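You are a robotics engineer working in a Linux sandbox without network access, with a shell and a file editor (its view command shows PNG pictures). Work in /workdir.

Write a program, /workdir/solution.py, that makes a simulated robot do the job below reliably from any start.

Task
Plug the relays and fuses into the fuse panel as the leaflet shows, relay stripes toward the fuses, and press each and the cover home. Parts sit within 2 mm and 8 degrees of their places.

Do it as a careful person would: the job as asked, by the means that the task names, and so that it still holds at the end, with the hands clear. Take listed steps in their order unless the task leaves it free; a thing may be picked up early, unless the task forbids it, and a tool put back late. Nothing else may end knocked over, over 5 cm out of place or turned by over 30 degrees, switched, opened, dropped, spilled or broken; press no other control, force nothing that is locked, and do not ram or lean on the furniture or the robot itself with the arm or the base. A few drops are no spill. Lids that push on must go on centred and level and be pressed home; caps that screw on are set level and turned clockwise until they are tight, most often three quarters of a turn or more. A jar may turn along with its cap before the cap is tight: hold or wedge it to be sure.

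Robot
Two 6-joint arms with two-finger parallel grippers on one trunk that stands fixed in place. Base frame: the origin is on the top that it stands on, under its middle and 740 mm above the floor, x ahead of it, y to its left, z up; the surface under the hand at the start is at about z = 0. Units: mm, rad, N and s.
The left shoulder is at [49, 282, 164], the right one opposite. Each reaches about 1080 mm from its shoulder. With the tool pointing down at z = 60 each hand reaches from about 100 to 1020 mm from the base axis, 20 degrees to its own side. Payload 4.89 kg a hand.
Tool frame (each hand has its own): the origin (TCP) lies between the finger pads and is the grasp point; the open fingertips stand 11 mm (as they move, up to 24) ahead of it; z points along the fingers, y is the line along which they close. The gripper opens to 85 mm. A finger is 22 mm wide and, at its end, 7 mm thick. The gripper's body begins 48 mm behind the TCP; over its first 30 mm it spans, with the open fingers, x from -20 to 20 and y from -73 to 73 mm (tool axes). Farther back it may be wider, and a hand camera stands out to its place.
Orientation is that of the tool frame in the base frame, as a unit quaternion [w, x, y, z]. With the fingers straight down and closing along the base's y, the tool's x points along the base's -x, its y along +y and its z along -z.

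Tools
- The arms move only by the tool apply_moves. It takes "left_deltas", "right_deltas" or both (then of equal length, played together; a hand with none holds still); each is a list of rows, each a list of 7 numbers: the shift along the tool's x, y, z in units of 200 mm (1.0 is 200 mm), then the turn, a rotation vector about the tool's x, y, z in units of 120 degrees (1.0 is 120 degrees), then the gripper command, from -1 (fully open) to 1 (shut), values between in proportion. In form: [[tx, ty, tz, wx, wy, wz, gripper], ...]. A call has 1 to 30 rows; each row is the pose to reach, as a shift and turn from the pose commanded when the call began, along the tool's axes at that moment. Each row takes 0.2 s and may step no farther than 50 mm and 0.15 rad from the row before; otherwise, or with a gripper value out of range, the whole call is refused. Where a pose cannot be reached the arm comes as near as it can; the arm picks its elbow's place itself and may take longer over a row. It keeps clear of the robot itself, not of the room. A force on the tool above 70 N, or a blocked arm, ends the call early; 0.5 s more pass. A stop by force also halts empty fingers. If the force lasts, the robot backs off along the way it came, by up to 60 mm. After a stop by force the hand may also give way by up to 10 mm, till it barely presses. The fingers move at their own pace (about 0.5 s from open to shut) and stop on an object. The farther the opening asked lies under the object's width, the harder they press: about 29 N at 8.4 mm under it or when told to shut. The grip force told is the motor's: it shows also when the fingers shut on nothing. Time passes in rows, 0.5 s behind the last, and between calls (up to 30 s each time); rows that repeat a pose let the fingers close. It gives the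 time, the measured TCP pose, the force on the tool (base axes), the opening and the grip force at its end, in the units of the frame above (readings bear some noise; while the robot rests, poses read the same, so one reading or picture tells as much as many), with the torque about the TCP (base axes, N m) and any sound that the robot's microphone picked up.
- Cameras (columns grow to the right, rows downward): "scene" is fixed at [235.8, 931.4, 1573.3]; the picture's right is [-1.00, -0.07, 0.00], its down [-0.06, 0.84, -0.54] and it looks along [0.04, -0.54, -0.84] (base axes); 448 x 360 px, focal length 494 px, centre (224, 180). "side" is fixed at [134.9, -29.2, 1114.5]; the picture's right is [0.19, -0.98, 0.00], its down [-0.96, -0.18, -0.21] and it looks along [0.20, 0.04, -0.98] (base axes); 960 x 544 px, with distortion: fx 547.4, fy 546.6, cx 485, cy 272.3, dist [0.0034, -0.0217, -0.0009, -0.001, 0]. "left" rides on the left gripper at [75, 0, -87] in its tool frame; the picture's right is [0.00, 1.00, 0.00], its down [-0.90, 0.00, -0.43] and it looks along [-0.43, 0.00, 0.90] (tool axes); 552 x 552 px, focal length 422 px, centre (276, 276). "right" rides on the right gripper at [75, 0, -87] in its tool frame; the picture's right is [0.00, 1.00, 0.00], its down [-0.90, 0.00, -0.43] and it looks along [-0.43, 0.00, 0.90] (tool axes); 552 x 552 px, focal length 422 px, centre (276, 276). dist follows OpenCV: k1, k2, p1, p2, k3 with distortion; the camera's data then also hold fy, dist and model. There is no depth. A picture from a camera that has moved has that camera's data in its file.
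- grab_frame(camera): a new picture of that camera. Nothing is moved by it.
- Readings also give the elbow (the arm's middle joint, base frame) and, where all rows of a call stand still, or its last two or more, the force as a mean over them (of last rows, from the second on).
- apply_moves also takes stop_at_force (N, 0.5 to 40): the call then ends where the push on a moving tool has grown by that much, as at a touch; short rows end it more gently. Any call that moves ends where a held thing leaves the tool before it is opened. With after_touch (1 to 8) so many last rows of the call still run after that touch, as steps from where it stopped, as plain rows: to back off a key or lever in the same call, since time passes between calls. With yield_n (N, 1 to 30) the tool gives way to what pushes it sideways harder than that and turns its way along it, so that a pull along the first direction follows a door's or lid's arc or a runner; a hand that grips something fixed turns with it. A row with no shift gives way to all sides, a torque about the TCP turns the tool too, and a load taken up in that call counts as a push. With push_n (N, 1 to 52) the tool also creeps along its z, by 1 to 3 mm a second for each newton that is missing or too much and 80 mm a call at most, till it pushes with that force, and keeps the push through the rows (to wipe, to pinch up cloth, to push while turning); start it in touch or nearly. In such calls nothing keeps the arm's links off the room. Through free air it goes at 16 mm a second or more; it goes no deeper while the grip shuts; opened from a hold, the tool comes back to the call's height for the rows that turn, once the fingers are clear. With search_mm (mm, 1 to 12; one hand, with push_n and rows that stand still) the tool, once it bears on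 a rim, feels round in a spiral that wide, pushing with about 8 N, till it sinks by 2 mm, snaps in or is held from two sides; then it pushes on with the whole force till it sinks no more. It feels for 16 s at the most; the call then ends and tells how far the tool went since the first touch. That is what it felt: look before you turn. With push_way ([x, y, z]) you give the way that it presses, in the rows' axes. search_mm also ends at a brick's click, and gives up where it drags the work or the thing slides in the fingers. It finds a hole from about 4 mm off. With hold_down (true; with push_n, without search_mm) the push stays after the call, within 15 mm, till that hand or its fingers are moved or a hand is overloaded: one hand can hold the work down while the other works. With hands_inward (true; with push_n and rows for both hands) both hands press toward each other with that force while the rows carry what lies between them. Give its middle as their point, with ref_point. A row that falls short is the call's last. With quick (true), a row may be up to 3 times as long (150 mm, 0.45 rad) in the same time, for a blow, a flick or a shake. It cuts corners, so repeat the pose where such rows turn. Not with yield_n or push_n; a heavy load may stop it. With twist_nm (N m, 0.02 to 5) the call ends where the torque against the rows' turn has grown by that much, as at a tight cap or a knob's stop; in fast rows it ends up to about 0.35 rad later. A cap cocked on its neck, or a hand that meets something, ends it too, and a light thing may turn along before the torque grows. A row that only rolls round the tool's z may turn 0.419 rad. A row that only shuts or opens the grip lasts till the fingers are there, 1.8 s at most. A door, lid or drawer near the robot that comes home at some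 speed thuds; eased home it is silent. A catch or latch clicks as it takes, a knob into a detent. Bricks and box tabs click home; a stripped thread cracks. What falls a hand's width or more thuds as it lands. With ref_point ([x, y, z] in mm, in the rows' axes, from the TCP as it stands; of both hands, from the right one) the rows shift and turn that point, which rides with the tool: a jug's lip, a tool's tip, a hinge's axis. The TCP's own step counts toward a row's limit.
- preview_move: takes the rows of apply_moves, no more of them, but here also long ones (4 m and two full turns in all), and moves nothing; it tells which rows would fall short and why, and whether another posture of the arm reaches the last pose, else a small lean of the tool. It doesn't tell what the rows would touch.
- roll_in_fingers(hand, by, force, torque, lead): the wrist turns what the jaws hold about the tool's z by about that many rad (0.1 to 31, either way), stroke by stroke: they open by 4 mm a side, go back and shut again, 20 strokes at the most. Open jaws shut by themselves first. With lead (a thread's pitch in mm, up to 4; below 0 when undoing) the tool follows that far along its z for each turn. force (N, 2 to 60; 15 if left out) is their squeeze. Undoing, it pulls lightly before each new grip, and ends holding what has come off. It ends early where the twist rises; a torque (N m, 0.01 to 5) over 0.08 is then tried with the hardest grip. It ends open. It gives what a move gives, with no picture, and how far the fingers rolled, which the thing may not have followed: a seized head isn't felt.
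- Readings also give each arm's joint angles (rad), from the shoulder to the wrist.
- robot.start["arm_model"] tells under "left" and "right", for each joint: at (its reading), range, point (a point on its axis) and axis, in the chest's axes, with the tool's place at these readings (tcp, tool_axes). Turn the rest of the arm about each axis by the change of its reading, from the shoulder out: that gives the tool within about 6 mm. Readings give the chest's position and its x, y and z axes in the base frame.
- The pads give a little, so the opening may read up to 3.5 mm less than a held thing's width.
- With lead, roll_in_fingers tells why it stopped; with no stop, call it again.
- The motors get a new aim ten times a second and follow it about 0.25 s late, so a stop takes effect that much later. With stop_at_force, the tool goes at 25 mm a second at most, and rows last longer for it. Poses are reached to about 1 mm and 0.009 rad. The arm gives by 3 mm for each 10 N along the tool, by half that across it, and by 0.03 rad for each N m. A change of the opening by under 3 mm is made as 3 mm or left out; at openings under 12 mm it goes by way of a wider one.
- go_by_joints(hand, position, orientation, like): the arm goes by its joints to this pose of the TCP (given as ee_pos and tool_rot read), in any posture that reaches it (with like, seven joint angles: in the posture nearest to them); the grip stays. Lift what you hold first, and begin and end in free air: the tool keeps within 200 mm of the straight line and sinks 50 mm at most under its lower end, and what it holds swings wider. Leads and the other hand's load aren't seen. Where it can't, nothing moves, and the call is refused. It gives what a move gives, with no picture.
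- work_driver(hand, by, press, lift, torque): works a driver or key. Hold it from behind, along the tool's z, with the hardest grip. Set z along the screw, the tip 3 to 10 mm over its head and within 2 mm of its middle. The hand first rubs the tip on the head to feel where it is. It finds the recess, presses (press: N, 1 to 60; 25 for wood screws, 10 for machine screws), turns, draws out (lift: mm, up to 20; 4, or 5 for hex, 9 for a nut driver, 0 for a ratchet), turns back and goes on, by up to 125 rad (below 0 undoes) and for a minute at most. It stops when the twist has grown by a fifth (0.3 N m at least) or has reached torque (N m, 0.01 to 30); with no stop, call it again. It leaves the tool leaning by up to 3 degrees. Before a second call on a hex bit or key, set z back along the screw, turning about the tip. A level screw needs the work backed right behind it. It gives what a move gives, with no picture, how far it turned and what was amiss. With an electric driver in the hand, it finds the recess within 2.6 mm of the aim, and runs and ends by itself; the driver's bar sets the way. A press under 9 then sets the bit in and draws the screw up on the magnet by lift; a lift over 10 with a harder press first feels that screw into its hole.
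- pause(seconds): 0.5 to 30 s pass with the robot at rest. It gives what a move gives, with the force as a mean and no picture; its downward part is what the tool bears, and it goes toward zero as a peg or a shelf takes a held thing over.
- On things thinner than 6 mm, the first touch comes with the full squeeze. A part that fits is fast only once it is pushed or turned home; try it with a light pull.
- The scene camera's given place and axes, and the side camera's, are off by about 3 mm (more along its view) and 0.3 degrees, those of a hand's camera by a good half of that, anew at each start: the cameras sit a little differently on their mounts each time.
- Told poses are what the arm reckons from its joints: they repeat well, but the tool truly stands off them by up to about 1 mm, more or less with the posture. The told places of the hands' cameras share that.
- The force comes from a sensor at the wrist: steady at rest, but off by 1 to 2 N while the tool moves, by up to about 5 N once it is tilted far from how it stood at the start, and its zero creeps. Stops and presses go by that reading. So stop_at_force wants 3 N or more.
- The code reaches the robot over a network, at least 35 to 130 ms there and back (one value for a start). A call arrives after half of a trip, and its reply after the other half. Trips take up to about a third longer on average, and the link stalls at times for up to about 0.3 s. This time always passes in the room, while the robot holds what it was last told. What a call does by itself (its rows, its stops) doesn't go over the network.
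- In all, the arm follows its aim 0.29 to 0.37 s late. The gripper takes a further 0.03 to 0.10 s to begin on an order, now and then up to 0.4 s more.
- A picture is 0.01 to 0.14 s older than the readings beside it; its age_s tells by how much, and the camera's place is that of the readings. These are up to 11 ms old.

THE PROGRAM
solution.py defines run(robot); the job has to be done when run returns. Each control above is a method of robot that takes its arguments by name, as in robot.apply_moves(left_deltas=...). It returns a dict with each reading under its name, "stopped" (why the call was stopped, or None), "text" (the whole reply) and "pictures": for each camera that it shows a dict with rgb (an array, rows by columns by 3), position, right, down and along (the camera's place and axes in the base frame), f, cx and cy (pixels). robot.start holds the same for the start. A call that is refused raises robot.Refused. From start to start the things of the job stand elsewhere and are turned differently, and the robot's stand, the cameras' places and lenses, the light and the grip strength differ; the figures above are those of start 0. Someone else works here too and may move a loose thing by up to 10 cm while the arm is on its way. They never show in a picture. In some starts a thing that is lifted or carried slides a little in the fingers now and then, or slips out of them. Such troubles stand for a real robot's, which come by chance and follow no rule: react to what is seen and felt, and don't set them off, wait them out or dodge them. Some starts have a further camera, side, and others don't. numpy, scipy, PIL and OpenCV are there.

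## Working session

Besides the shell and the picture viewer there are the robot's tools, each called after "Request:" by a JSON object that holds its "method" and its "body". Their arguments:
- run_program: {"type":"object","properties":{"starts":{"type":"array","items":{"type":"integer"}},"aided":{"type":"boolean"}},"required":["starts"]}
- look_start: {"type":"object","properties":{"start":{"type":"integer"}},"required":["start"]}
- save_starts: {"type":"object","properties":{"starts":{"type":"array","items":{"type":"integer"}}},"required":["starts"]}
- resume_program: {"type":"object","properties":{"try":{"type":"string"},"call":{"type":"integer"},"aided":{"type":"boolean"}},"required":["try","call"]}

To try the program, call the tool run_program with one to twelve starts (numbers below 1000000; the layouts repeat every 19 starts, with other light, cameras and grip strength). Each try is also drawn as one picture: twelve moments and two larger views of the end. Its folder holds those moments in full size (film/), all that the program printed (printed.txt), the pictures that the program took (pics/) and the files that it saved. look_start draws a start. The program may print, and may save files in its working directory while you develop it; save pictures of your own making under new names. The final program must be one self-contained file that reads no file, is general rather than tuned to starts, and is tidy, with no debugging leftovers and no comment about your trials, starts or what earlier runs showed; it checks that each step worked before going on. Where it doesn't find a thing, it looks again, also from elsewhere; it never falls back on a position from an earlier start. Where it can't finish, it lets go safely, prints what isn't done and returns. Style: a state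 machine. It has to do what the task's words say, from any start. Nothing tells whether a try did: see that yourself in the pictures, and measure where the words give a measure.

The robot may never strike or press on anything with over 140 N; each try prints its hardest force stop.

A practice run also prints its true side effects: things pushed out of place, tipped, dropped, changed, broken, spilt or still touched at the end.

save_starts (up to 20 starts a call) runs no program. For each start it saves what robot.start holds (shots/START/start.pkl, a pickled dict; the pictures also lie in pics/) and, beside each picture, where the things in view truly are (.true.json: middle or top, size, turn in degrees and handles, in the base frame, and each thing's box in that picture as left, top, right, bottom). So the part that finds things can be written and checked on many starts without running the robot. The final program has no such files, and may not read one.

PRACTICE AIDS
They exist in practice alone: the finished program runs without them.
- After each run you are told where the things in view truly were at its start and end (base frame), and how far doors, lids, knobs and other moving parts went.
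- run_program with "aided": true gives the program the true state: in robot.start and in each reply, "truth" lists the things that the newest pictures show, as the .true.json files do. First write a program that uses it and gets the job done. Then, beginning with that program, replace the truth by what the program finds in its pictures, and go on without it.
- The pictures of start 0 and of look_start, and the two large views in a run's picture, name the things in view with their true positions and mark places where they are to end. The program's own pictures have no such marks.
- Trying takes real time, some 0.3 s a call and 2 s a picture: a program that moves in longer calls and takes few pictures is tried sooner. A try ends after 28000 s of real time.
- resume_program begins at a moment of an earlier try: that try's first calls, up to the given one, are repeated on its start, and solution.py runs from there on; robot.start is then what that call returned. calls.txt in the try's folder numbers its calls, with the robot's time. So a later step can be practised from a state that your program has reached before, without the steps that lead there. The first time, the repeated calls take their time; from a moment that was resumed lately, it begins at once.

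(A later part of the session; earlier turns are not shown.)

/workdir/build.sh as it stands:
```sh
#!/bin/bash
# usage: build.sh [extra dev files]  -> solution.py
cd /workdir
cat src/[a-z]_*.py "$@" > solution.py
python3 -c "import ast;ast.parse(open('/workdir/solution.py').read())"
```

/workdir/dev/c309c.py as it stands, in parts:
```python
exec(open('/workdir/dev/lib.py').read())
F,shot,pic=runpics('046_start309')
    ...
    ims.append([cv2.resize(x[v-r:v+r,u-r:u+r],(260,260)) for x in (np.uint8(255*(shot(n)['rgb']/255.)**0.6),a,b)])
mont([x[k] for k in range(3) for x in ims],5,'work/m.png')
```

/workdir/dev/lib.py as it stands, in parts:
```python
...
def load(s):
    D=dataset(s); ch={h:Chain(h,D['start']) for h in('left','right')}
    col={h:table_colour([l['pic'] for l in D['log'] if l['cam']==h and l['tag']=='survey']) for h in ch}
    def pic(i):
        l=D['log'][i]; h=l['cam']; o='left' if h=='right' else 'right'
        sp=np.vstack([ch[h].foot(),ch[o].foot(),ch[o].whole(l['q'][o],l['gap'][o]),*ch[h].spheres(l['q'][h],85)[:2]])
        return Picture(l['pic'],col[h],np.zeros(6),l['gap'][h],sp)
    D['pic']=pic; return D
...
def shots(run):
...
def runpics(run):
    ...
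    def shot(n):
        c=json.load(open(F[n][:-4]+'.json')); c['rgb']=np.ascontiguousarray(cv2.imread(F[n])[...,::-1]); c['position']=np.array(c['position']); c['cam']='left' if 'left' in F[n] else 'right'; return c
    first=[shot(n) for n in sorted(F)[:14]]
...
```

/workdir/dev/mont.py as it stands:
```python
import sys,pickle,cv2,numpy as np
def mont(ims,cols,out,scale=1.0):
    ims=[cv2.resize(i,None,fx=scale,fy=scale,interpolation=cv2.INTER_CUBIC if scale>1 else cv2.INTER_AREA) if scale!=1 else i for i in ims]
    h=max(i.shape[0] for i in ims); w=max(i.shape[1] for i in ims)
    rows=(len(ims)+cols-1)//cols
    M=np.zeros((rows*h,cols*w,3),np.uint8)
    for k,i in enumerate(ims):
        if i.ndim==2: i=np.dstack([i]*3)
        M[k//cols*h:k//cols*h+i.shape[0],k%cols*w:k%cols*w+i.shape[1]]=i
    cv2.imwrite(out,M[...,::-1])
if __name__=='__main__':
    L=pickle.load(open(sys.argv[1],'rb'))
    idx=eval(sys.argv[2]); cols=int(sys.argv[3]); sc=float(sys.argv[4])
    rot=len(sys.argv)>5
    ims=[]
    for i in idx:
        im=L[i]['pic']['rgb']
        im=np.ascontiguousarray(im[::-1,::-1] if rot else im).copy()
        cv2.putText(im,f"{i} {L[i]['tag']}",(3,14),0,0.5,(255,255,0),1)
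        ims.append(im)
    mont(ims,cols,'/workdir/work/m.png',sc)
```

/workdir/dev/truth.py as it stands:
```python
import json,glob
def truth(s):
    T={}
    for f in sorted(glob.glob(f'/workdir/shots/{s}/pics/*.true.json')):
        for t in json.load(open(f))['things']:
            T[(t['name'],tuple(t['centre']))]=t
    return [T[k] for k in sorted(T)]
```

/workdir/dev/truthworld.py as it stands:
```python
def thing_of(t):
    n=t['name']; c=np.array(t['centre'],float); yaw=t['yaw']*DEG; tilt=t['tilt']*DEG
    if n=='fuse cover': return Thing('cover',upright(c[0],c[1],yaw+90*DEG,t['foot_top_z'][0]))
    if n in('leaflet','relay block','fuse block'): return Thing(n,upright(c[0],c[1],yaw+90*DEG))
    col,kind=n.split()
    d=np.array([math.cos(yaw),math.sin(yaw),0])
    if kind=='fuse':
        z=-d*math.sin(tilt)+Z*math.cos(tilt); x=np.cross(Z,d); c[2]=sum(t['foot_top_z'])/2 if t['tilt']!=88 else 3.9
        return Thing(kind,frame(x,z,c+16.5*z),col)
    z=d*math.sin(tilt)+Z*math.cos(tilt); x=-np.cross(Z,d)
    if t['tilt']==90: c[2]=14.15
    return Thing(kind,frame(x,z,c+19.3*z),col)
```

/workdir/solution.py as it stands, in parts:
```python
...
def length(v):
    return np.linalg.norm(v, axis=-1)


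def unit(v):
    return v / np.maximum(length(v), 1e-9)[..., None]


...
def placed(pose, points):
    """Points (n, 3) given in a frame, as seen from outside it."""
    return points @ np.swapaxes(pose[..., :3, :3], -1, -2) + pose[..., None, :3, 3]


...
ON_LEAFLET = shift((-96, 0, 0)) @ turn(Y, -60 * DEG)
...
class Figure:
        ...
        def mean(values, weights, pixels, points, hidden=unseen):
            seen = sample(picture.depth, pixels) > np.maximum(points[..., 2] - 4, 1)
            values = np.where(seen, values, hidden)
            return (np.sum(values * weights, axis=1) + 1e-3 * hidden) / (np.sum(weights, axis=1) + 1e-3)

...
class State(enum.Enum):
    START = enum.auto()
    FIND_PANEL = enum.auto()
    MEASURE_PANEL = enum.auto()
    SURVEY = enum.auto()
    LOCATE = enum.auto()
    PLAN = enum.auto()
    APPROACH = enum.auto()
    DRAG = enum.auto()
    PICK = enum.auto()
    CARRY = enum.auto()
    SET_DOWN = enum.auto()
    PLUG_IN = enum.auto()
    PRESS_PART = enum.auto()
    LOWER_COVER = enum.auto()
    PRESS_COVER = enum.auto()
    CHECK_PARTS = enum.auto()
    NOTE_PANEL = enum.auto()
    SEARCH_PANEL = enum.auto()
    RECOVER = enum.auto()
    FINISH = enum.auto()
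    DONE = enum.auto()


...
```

Request:
{"method": "run_program", "body": {"starts": [335,336,337,338,339,340,341,342], "aided": true}}

```text
start 335: the program ran to its end; ended at 3692 s after 1772 calls; force stops 0; side effects: none; picture: runs/049_start335/film.png
truly, at the start (base frame, mm): black relay middle [209.0, 154.0, 14.0], turned -179.0 degrees; blue relay middle [291.0, 403.0, 14.0], turned -76.0 degrees; black relay middle [361.0, 207.0, 14.0], turned 105.0 degrees; white relay middle [120.0, 258.0, 14.0], turned 159.0 degrees; blue relay middle [109.0, 144.0, 14.0], turned -34.0 degrees; green fuse middle [345.0, -69.0, 4.0], turned -92.0 degrees; yellow fuse middle [283.0, -169.0, 4.0], turned -94.0 degrees; red fuse middle [-11.0, -193.0, 4.0], turned 72.0 degrees; green fuse middle [88.0, -144.0, 4.0], turned 13.0 degrees; orange fuse middle [339.0, -144.0, 4.0], turned 68.0 degrees; blue fuse middle [70.0, -297.0, 4.0], turned 150.0 degrees; yellow fuse middle [361.0, 18.0, 4.0], turned 125.0 degrees; orange fuse middle [220.0, -428.0, 4.0], turned 61.0 degrees; fuse cover middle [366.0, -350.0, 14.0], turned 112.0 degrees; leaflet middle [542.0, -26.0, 133.0], turned -90.0 degrees
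truly, at the end (base frame, mm): black relay middle [254.0, 86.0, 34.0], turned -90.0 degrees; blue relay middle [254.0, 38.0, 34.0], turned -90.0 degrees; black relay middle [254.0, -10.0, 34.0], turned -90.0 degrees; white relay middle [254.0, -58.0, 34.0], turned -90.0 degrees; blue relay middle [254.0, -106.0, 34.0], turned -91.0 degrees; green fuse middle [190.0, 4.0, 31.0], turned -90.0 degrees; yellow fuse middle [190.0, -77.0, 31.0], turned 90.0 degrees; red fuse middle [190.0, 31.0, 31.0], turned -90.0 degrees; green fuse middle [190.0, 85.0, 31.0], turned -90.0 degrees; orange fuse middle [190.0, -104.0, 31.0], turned 90.0 degrees; blue fuse middle [190.0, -50.0, 31.0], turned -90.0 degrees; yellow fuse middle [190.0, 58.0, 31.0], turned 90.0 degrees; orange fuse middle [190.0, -23.0, 31.0], turned -90.0 degrees; fuse cover middle [190.0, -10.0, 40.0], turned -90.0 degrees
All parts and the cover are pressed home.
S lFlip lFlSKlDlip lip lSKlDlFlip lSKlFlip lip lFlip lFlip lip llFlSlFlip lFlSlFlDlip lllFlip lDlDlFlSlDllDlDlDlDlDlFlip C lcP  t3692 r2304 m422

start 336: the program ran to its end; ended at 2592 s after 1355 calls; force stops 0; side effects: none; picture: runs/049_start336/film.png
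truly, at the start (base frame, mm): black relay middle [241.0, 229.0, 14.0], turned -177.0 degrees; blue relay middle [428.0, 575.0, 14.0], turned 121.0 degrees; black relay middle [271.0, 366.0, 14.0], turned 36.0 degrees; white relay middle [471.0, 358.0, 29.0], turned 141.0 degrees; blue relay middle [259.0, 146.0, 14.0], turned -94.0 degrees; green fuse middle [215.0, -15.0, 4.0], turned 98.0 degrees; yellow fuse middle [483.0, -196.0, 4.0], turned 2.0 degrees; red fuse middle [212.0, 90.0, 4.0], turned 72.0 degrees; green fuse middle [314.0, -20.0, 4.0], turned -175.0 degrees; orange fuse middle [515.0, -21.0, 4.0], turned 138.0 degrees; blue fuse middle [477.0, -144.0, 4.0], turned -55.0 degrees; yellow fuse middle [456.0, 83.0, 4.0], turned 160.0 degrees; orange fuse middle [449.0, -264.0, 4.0], turned 51.0 degrees; fuse cover middle [528.0, 174.0, 14.0], turned -79.0 degrees; fuse block middle [370.0, -135.0, 11.0], turned -90.0 degrees; relay block middle [473.0, 421.0, 11.0], turned -118.0 degrees
truly, at the end (base frame, mm): black relay middle [404.0, 236.0, 34.0], turned -90.0 degrees; blue relay middle [404.0, 188.0, 34.0], turned -90.0 degrees; black relay middle [404.0, 140.0, 34.0], turned -90.0 degrees; white relay middle [404.0, 92.0, 34.0], turned -90.0 degrees; blue relay middle [404.0, 44.0, 34.0], turned -90.0 degrees; green fuse middle [340.0, 235.0, 31.0], turned 90.0 degrees; yellow fuse middle [340.0, 73.0, 31.0], turned -90.0 degrees; red fuse middle [340.0, 181.0, 31.0], turned -90.0 degrees; green fuse middle [340.0, 154.0, 31.0], turned -90.0 degrees; orange fuse middle [340.0, 127.0, 31.0], turned -90.0 degrees; blue fuse middle [340.0, 100.0, 31.0], turned -90.0 degrees; yellow fuse middle [340.0, 208.0, 31.0], turned -90.0 degrees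; orange fuse middle [340.0, 46.0, 31.0], turned 90.0 degrees; fuse cover middle [340.0, 140.0, 40.0], turned -90.0 degrees
All parts and the cover are pressed home.
S lFlFlSKlip liFlip lip lip llip lSKlDlFlip lip lip lip lip lSlip lSlip lDlip lip lSlip C lcP  t2592 r1658 m406

start 337: the program ran to its end; ended at 3671 s after 1926 calls; force stops 0; side effects: none; picture: runs/049_start337/film.png
truly, at the start (base frame, mm): black relay middle [255.0, 393.0, 14.0], turned 4.0 degrees; blue relay middle [417.0, 353.0, 14.0], turned -138.0 degrees; black relay middle [193.0, -87.0, 14.0], turned 108.0 degrees; white relay middle [361.0, 418.0, 14.0], turned -132.0 degrees; blue relay middle [225.0, 212.0, 14.0], turned 166.0 degrees; green fuse middle [122.0, -291.0, 4.0], turned -10.0 degrees; yellow fuse middle [447.0, -202.0, 4.0], turned 92.0 degrees; red fuse middle [270.0, -170.0, 4.0], turned -34.0 degrees; green fuse middle [251.0, -438.0, 4.0], turned 122.0 degrees; orange fuse middle [72.0, -120.0, 4.0], turned 28.0 degrees; blue fuse middle [437.0, -142.0, 4.0], turned 1.0 degrees; yellow fuse middle [191.0, -320.0, 4.0], turned -134.0 degrees; orange fuse middle [484.0, -391.0, 4.0], turned 167.0 degrees; fuse cover middle [443.0, 14.0, 14.0], turned 85.0 degrees; leaflet middle [630.0, -21.0, 133.0], turned -92.0 degrees; relay block middle [320.0, 275.0, 11.0], turned -90.0 degrees
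truly, at the end (base frame, mm): black relay middle [354.0, 86.0, 34.0], turned -89.0 degrees; blue relay middle [354.0, 38.0, 34.0], turned -89.0 degrees; black relay middle [354.0, -10.0, 34.0], turned -90.0 degrees; white relay middle [354.0, -58.0, 34.0], turned -90.0 degrees; blue relay middle [354.0, -106.0, 34.0], turned -90.0 degrees; green fuse middle [290.0, 85.0, 31.0], turned 90.0 degrees; yellow fuse middle [290.0, 58.0, 31.0], turned 90.0 degrees; red fuse middle [290.0, 31.0, 31.0], turned -90.0 degrees; green fuse middle [290.0, 4.0, 31.0], turned -90.0 degrees; orange fuse middle [290.0, -104.0, 31.0], turned -90.0 degrees; blue fuse middle [290.0, -51.0, 31.0], turned 90.0 degrees; yellow fuse middle [290.0, -77.0, 31.0], turned 90.0 degrees; orange fuse middle [290.0, -24.0, 31.0], turned -90.0 degrees; fuse cover middle [290.0, -10.0, 40.0], turned -90.0 degrees
All parts and the cover are pressed home.
S lSKlFlip lSKlFlip lFlip lFlSKlFlip lFlip lSlFlip lSlFlip lDlFlip lSlDlip lFlip lFlSlip lSlFlip lFlFlFlip C lSKFlFlFlcP  t3671 r1926 m406

start 338: the program ran to its end; ended at 3626 s after 1859 calls; force stops 0; side effects: none; picture: runs/049_start338/film.png
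truly, at the start (base frame, mm): black relay middle [468.0, 268.0, 14.0], turned 127.0 degrees; blue relay middle [426.0, 389.0, 14.0], turned 99.0 degrees; black relay middle [222.0, 107.0, 14.0], turned -7.0 degrees; white relay middle [294.0, 408.0, 14.0], turned 132.0 degrees; blue relay middle [502.0, 174.0, 14.0], turned -135.0 degrees; green fuse middle [493.0, -156.0, 4.0], turned -125.0 degrees; yellow fuse middle [281.0, -455.0, 4.0], turned -16.0 degrees; red fuse middle [426.0, -207.0, 4.0], turned 153.0 degrees; green fuse middle [475.0, -436.0, 4.0], turned 52.0 degrees; orange fuse middle [200.0, -155.0, 4.0], turned -143.0 degrees; blue fuse middle [374.0, -425.0, 4.0], turned 67.0 degrees; yellow fuse middle [336.0, -188.0, 4.0], turned 5.0 degrees; orange fuse middle [498.0, -241.0, 4.0], turned 105.0 degrees; fuse cover middle [410.0, -32.0, 14.0], turned 87.0 degrees; leaflet middle [639.0, -10.0, 133.0], turned -90.0 degrees; relay block middle [320.0, 275.0, 11.0], turned -90.0 degrees
truly, at the end (base frame, mm): black relay middle [354.0, 86.0, 34.0], turned -90.0 degrees; blue relay middle [354.0, -106.0, 34.0], turned -90.0 degrees; black relay middle [354.0, -10.0, 34.0], turned -90.0 degrees; white relay middle [354.0, -58.0, 34.0], turned -90.0 degrees; blue relay middle [354.0, 38.0, 34.0], turned -90.0 degrees; green fuse middle [290.0, 3.0, 31.0], turned 90.0 degrees; yellow fuse middle [290.0, -78.0, 31.0], turned 90.0 degrees; red fuse middle [290.0, 30.0, 31.0], turned 90.0 degrees; green fuse middle [290.0, 84.0, 31.0], turned 90.0 degrees; orange fuse middle [290.0, -24.0, 31.0], turned -90.0 degrees; blue fuse middle [290.0, -51.0, 31.0], turned -90.0 degrees; yellow fuse middle [290.0, 57.0, 31.0], turned 90.0 degrees; orange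 fuse middle [290.0, -105.0, 31.0], turned 90.0 degrees; fuse cover middle [290.0, -10.0, 40.0], turned -90.0 degrees
All parts and the cover are pressed home.
S lFlip lSKip lSKlFlip lSKlFlip lSKlip lDlFlSlFlDlFlip lFlip lip lSlDlDlDlDlip lSlFlip lSlip lSlFlFlip lSlFlip C llDlcP  t3626 r2014 m460

start 339: the program ran to its end; ended at 2439 s after 1285 calls; force stops 0; side effects: none; picture: runs/049_start339/film.png
truly, at the start (base frame, mm): black relay middle [252.0, 68.0, 14.0], turned -150.0 degrees; blue relay middle [359.0, 120.0, 14.0], turned -7.0 degrees; black relay middle [293.0, 366.0, 14.0], turned -69.0 degrees; white relay middle [351.0, 366.0, 14.0], turned -53.0 degrees; blue relay middle [467.0, 199.0, 14.0], turned 14.0 degrees; green fuse middle [508.0, -372.0, 4.0], turned 99.0 degrees; yellow fuse middle [521.0, -303.0, 4.0], turned 52.0 degrees; red fuse middle [530.0, -242.0, 4.0], turned 24.0 degrees; green fuse middle [206.0, -131.0, 4.0], turned 113.0 degrees; orange fuse middle [205.0, -367.0, 4.0], turned 167.0 degrees; blue fuse middle [423.0, -242.0, 4.0], turned -11.0 degrees; yellow fuse middle [234.0, -224.0, 4.0], turned 125.0 degrees; orange fuse middle [175.0, -255.0, 4.0], turned 107.0 degrees; fuse cover middle [502.0, -4.0, 14.0], turned -79.0 degrees; leaflet middle [688.0, -88.0, 133.0], turned -87.0 degrees; fuse block middle [370.0, -335.0, 11.0], turned -90.0 degrees
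truly, at the end (base frame, mm): black relay middle [404.0, -60.0, 34.0], turned -90.0 degrees; blue relay middle [404.0, -156.0, 34.0], turned -90.0 degrees; black relay middle [404.0, 36.0, 34.0], turned -89.0 degrees; white relay middle [404.0, -108.0, 34.0], turned -90.0 degrees; blue relay middle [404.0, -12.0, 34.0], turned -90.0 degrees; green fuse middle [340.0, 35.0, 31.0], turned -90.0 degrees; yellow fuse middle [340.0, 8.0, 31.0], turned 90.0 degrees; red fuse middle [340.0, -19.0, 31.0], turned 90.0 degrees; green fuse middle [340.0, -46.0, 31.0], turned 90.0 degrees; orange fuse middle [340.0, -73.0, 31.0], turned -90.0 degrees; blue fuse middle [340.0, -100.0, 31.0], turned 90.0 degrees; yellow fuse middle [340.0, -127.0, 31.0], turned 90.0 degrees; orange fuse middle [340.0, -154.0, 31.0], turned 90.0 degrees; fuse cover middle [340.0, -60.0, 40.0], turned -90.0 degrees
All parts and the cover are pressed home.
S lip lip lip lDlSKlFlip lip lip lip lSlFlip lip lip lSlFlip lip lDlFlSlDlFlip C lSKDlFlFlcP  t2439 r1324 m376

start 340: the program ran to its end; ended at 2888 s after 1526 calls; force stops 0; side effects: none; picture: runs/049_start340/film.png
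truly, at the start (base frame, mm): black relay middle [397.0, 357.0, 14.0], turned -23.0 degrees; blue relay middle [451.0, 177.0, 14.0], turned -101.0 degrees; black relay middle [248.0, 260.0, 14.0], turned 140.0 degrees; white relay middle [295.0, 152.0, 14.0], turned 89.0 degrees; blue relay middle [461.0, 299.0, 14.0], turned 37.0 degrees; green fuse middle [537.0, -336.0, 4.0], turned 48.0 degrees; yellow fuse middle [201.0, -93.0, 4.0], turned 25.0 degrees; red fuse middle [188.0, -250.0, 4.0], turned 118.0 degrees; green fuse middle [486.0, -234.0, 4.0], turned 170.0 degrees; orange fuse middle [219.0, -342.0, 4.0], turned 126.0 degrees; blue fuse middle [518.0, -153.0, 4.0], turned 10.0 degrees; yellow fuse middle [543.0, -390.0, 4.0], turned -2.0 degrees; orange fuse middle [269.0, -234.0, 4.0], turned 159.0 degrees; fuse cover middle [482.0, -1.0, 14.0], turned 103.0 degrees; leaflet middle [689.0, -60.0, 133.0], turned -90.0 degrees; relay block middle [355.0, 253.0, 11.0], turned -94.0 degrees
truly, at the end (base frame, mm): black relay middle [404.0, 36.0, 34.0], turned -90.0 degrees; blue relay middle [404.0, -156.0, 34.0], turned -90.0 degrees; black relay middle [404.0, -60.0, 34.0], turned -90.0 degrees; white relay middle [404.0, -108.0, 34.0], turned -91.0 degrees; blue relay middle [404.0, -12.0, 34.0], turned -90.0 degrees; green fuse middle [340.0, 35.0, 31.0], turned 90.0 degrees; yellow fuse middle [340.0, -127.0, 31.0], turned -90.0 degrees; red fuse middle [340.0, -20.0, 31.0], turned -90.0 degrees; green fuse middle [340.0, -46.0, 31.0], turned 90.0 degrees; orange fuse middle [340.0, -73.0, 31.0], turned -90.0 degrees; blue fuse middle [340.0, -100.0, 31.0], turned -90.0 degrees; yellow fuse middle [340.0, 8.0, 31.0], turned 90.0 degrees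; orange fuse middle [340.0, -154.0, 31.0], turned -90.0 degrees; fuse cover middle [340.0, -60.0, 40.0], turned -90.0 degrees
All parts and the cover are pressed home.
S lDlSKFlip lSKlFlip lip lip lFlSKlip lSlFlip lFlSlip lip lSlip lip lSlFlip lFlSlip lFlip C lcP  t2888 r1599 m423

start 341: the program ran to its end; ended at 2340 s after 1235 calls; force stops 0; side effects: none; picture: runs/049_start341/film.png
truly, at the start (base frame, mm): black relay middle [465.0, 361.0, 14.0], turned -99.0 degrees; blue relay middle [253.0, 129.0, 14.0], turned 113.0 degrees; black relay middle [381.0, 192.0, 20.0], turned 62.0 degrees; white relay middle [280.0, 278.0, 14.0], turned -75.0 degrees; blue relay middle [272.0, 184.0, 14.0], turned 12.0 degrees; green fuse middle [220.0, 26.0, 4.0], turned -164.0 degrees; yellow fuse middle [222.0, -348.0, 4.0], turned 46.0 degrees; red fuse middle [312.0, -345.0, 4.0], turned 41.0 degrees; green fuse middle [217.0, -232.0, 4.0], turned 5.0 degrees; orange fuse middle [454.0, -362.0, 4.0], turned 119.0 degrees; blue fuse middle [523.0, -327.0, 4.0], turned 160.0 degrees; yellow fuse middle [507.0, -266.0, 4.0], turned 4.0 degrees; orange fuse middle [226.0, -49.0, 4.0], turned 15.0 degrees; fuse cover middle [498.0, 107.0, 14.0], turned -106.0 degrees; leaflet middle [669.0, -17.0, 133.0], turned -90.0 degrees; fuse block middle [370.0, -235.0, 11.0], turned -90.0 degrees
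truly, at the end (base frame, mm): black relay middle [404.0, 40.0, 34.0], turned -90.0 degrees; blue relay middle [404.0, -56.0, 34.0], turned -90.0 degrees; black relay middle [404.0, 136.0, 34.0], turned -90.0 degrees; white relay middle [404.0, -8.0, 34.0], turned -90.0 degrees; blue relay middle [404.0, 88.0, 34.0], turned -90.0 degrees; green fuse middle [340.0, 54.0, 31.0], turned 90.0 degrees; yellow fuse middle [340.0, -27.0, 31.0], turned -90.0 degrees; red fuse middle [340.0, 81.0, 31.0], turned -90.0 degrees; green fuse middle [340.0, 135.0, 31.0], turned -90.0 degrees; orange fuse middle [340.0, 27.0, 31.0], turned 90.0 degrees; blue fuse middle [340.0, 0.0, 31.0], turned -90.0 degrees; yellow fuse middle [340.0, 108.0, 31.0], turned -90.0 degrees; orange fuse middle [340.0, -54.0, 31.0], turned -90.0 degrees; fuse cover middle [340.0, 40.0, 40.0], turned -90.0 degrees
All parts and the cover are pressed home.
S lSKlip lllip lip lip lDlSKlFlip lip lFlip lSlDlip lip lSlip lFlip lFlSlFlip lip C lcP  t2340 r1315 m413

start 342: the program ran to its end; ended at 2587 s after 1335 calls; force stops 0; side effects: none; picture: runs/049_start342/film.png
truly, at the start (base frame, mm): black relay middle [465.0, 181.0, 14.0], turned -152.0 degrees; blue relay middle [427.0, 326.0, 14.0], turned 172.0 degrees; black relay middle [245.0, -14.0, 14.0], turned -23.0 degrees; white relay middle [342.0, 341.0, 14.0], turned -77.0 degrees; blue relay middle [450.0, -43.0, 14.0], turned -96.0 degrees; green fuse middle [578.0, -408.0, 4.0], turned 40.0 degrees; yellow fuse middle [463.0, -305.0, 4.0], turned 83.0 degrees; red fuse middle [490.0, -213.0, 4.0], turned 171.0 degrees; green fuse middle [228.0, -402.0, 4.0], turned 139.0 degrees; orange fuse middle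 [276.0, -193.0, 4.0], turned 7.0 degrees; blue fuse middle [286.0, -268.0, 4.0], turned -105.0 degrees; yellow fuse middle [466.0, -435.0, 4.0], turned -102.0 degrees; orange fuse middle [234.0, -111.0, 4.0], turned -159.0 degrees; fuse cover middle [513.0, -45.0, 14.0], turned -90.0 degrees; leaflet middle [665.0, -2.0, 133.0], turned -89.0 degrees; relay block middle [344.0, 224.0, 11.0], turned -91.0 degrees
truly, at the end (base frame, mm): black relay middle [404.0, 36.0, 34.0], turned -90.0 degrees; blue relay middle [404.0, -12.0, 34.0], turned -90.0 degrees; black relay middle [404.0, -60.0, 34.0], turned -90.0 degrees; white relay middle [404.0, -108.0, 34.0], turned -90.0 degrees; blue relay middle [404.0, -156.0, 34.0], turned -90.0 degrees; green fuse middle [340.0, 34.0, 31.0], turned 90.0 degrees; yellow fuse middle [340.0, -128.0, 31.0], turned -90.0 degrees; red fuse middle [340.0, -20.0, 31.0], turned 90.0 degrees; green fuse middle [340.0, -47.0, 31.0], turned -90.0 degrees; orange fuse middle [340.0, -155.0, 31.0], turned -90.0 degrees; blue fuse middle [340.0, -101.0, 31.0], turned 90.0 degrees; yellow fuse middle [340.0, 7.0, 31.0], turned 90.0 degrees; orange fuse middle [340.0, -74.0, 31.0], turned -90.0 degrees; fuse cover middle [340.0, -60.0, 40.0], turned -90.0 degrees
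All parts and the cover are pressed home.
S lip lSKFlip lFlip lDlSKlip lip lip lSlip lip lip lFlip lFlSlDlFlip lFlip lDlSlip C lSKFlcP  t2587 r1426 m387
```

```bash
cd /workdir && ./build.sh && cp solution.py /tmp/solution_final_b.py && md5sum solution.py && awk 'length>120' solution.py | wc -l && tail -3 solution.py && grep -c INDUCED runs/049_start*/log.txt | cut -d: -f2 | xargs && cat > dev/leaflets.py <<'E'
exec(open('/workdir/dev/lib.py').read())
seen={}; 
for f in sorted(glob.glob('/workdir/runs/0[34]*/shots.pkl'),reverse=True):
    run=f.split('/')[-2]; L=int(run.split('start')[1])%19
    if L in seen or run[:3] in('048',): continue
    S=pickle.load(open(f,'rb'))
    lf=[t for s in S for t in s['things'] if t[0]=='leaflet']
    if not lf: continue
    pose=lf[0][1]@ON_LEAFLET
    a,b=np.meshgrid(np.arange(300,0,-1.3),np.arange(210,-210,-1.3),indexing='ij'); pts=placed(pose,np.dstack([a,b,0*a]))
    tot=np.zeros(a.shape+(3,)); best=np.zeros(a.shape); 
    for s in S:
        if s['state'] not in('FIND_PANEL','SURVEY','MEASURE_PANEL','NOTE_PANEL','LOCATE'): continue
        p=s['pic']; d=pts-p['position']; z=d@p['along']
        if z.min()<50: continue
        u=276+p['f']*(d@p['right'])/z; v=276+p['f']*(d@p['down'])/z
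        w=(u>2)&(u<550)&(v>2)&((v<325)|((abs(u-276)<110)&(v<500)))
        w=w*np.maximum(-(unit(d)@pose[:3,2]),0)/length(d)
        if (w>best).mean()<0.02: continue
        im=cv2.remap(cv2.imdecode(p['jpg'],1),np.float32(u),np.float32(v),cv2.INTER_LINEAR); tot[w>best]=im[w>best]; best=np.maximum(best,w)
    im=np.uint8(tot); cv2.putText(im,str(L),(3,16),0,0.6,(255,0,0),2); seen[L]=im
mont([seen[k] for k in sorted(seen)],5,'work/m.png'); print(sorted(seen))
E
timeout 500 python3 dev/leaflets.py
```

```text
35e121ad9d5ba5113cccddf7d085999b  solution.py
0

def run(robot):
    Job(robot).run()
6 5 9 10 5 8 5 6
[0, 1, 2, 3, 4, 5, 6, 7, 8, 9, 10, 11, 12, 13, 14, 15, 16, 17, 18]
```

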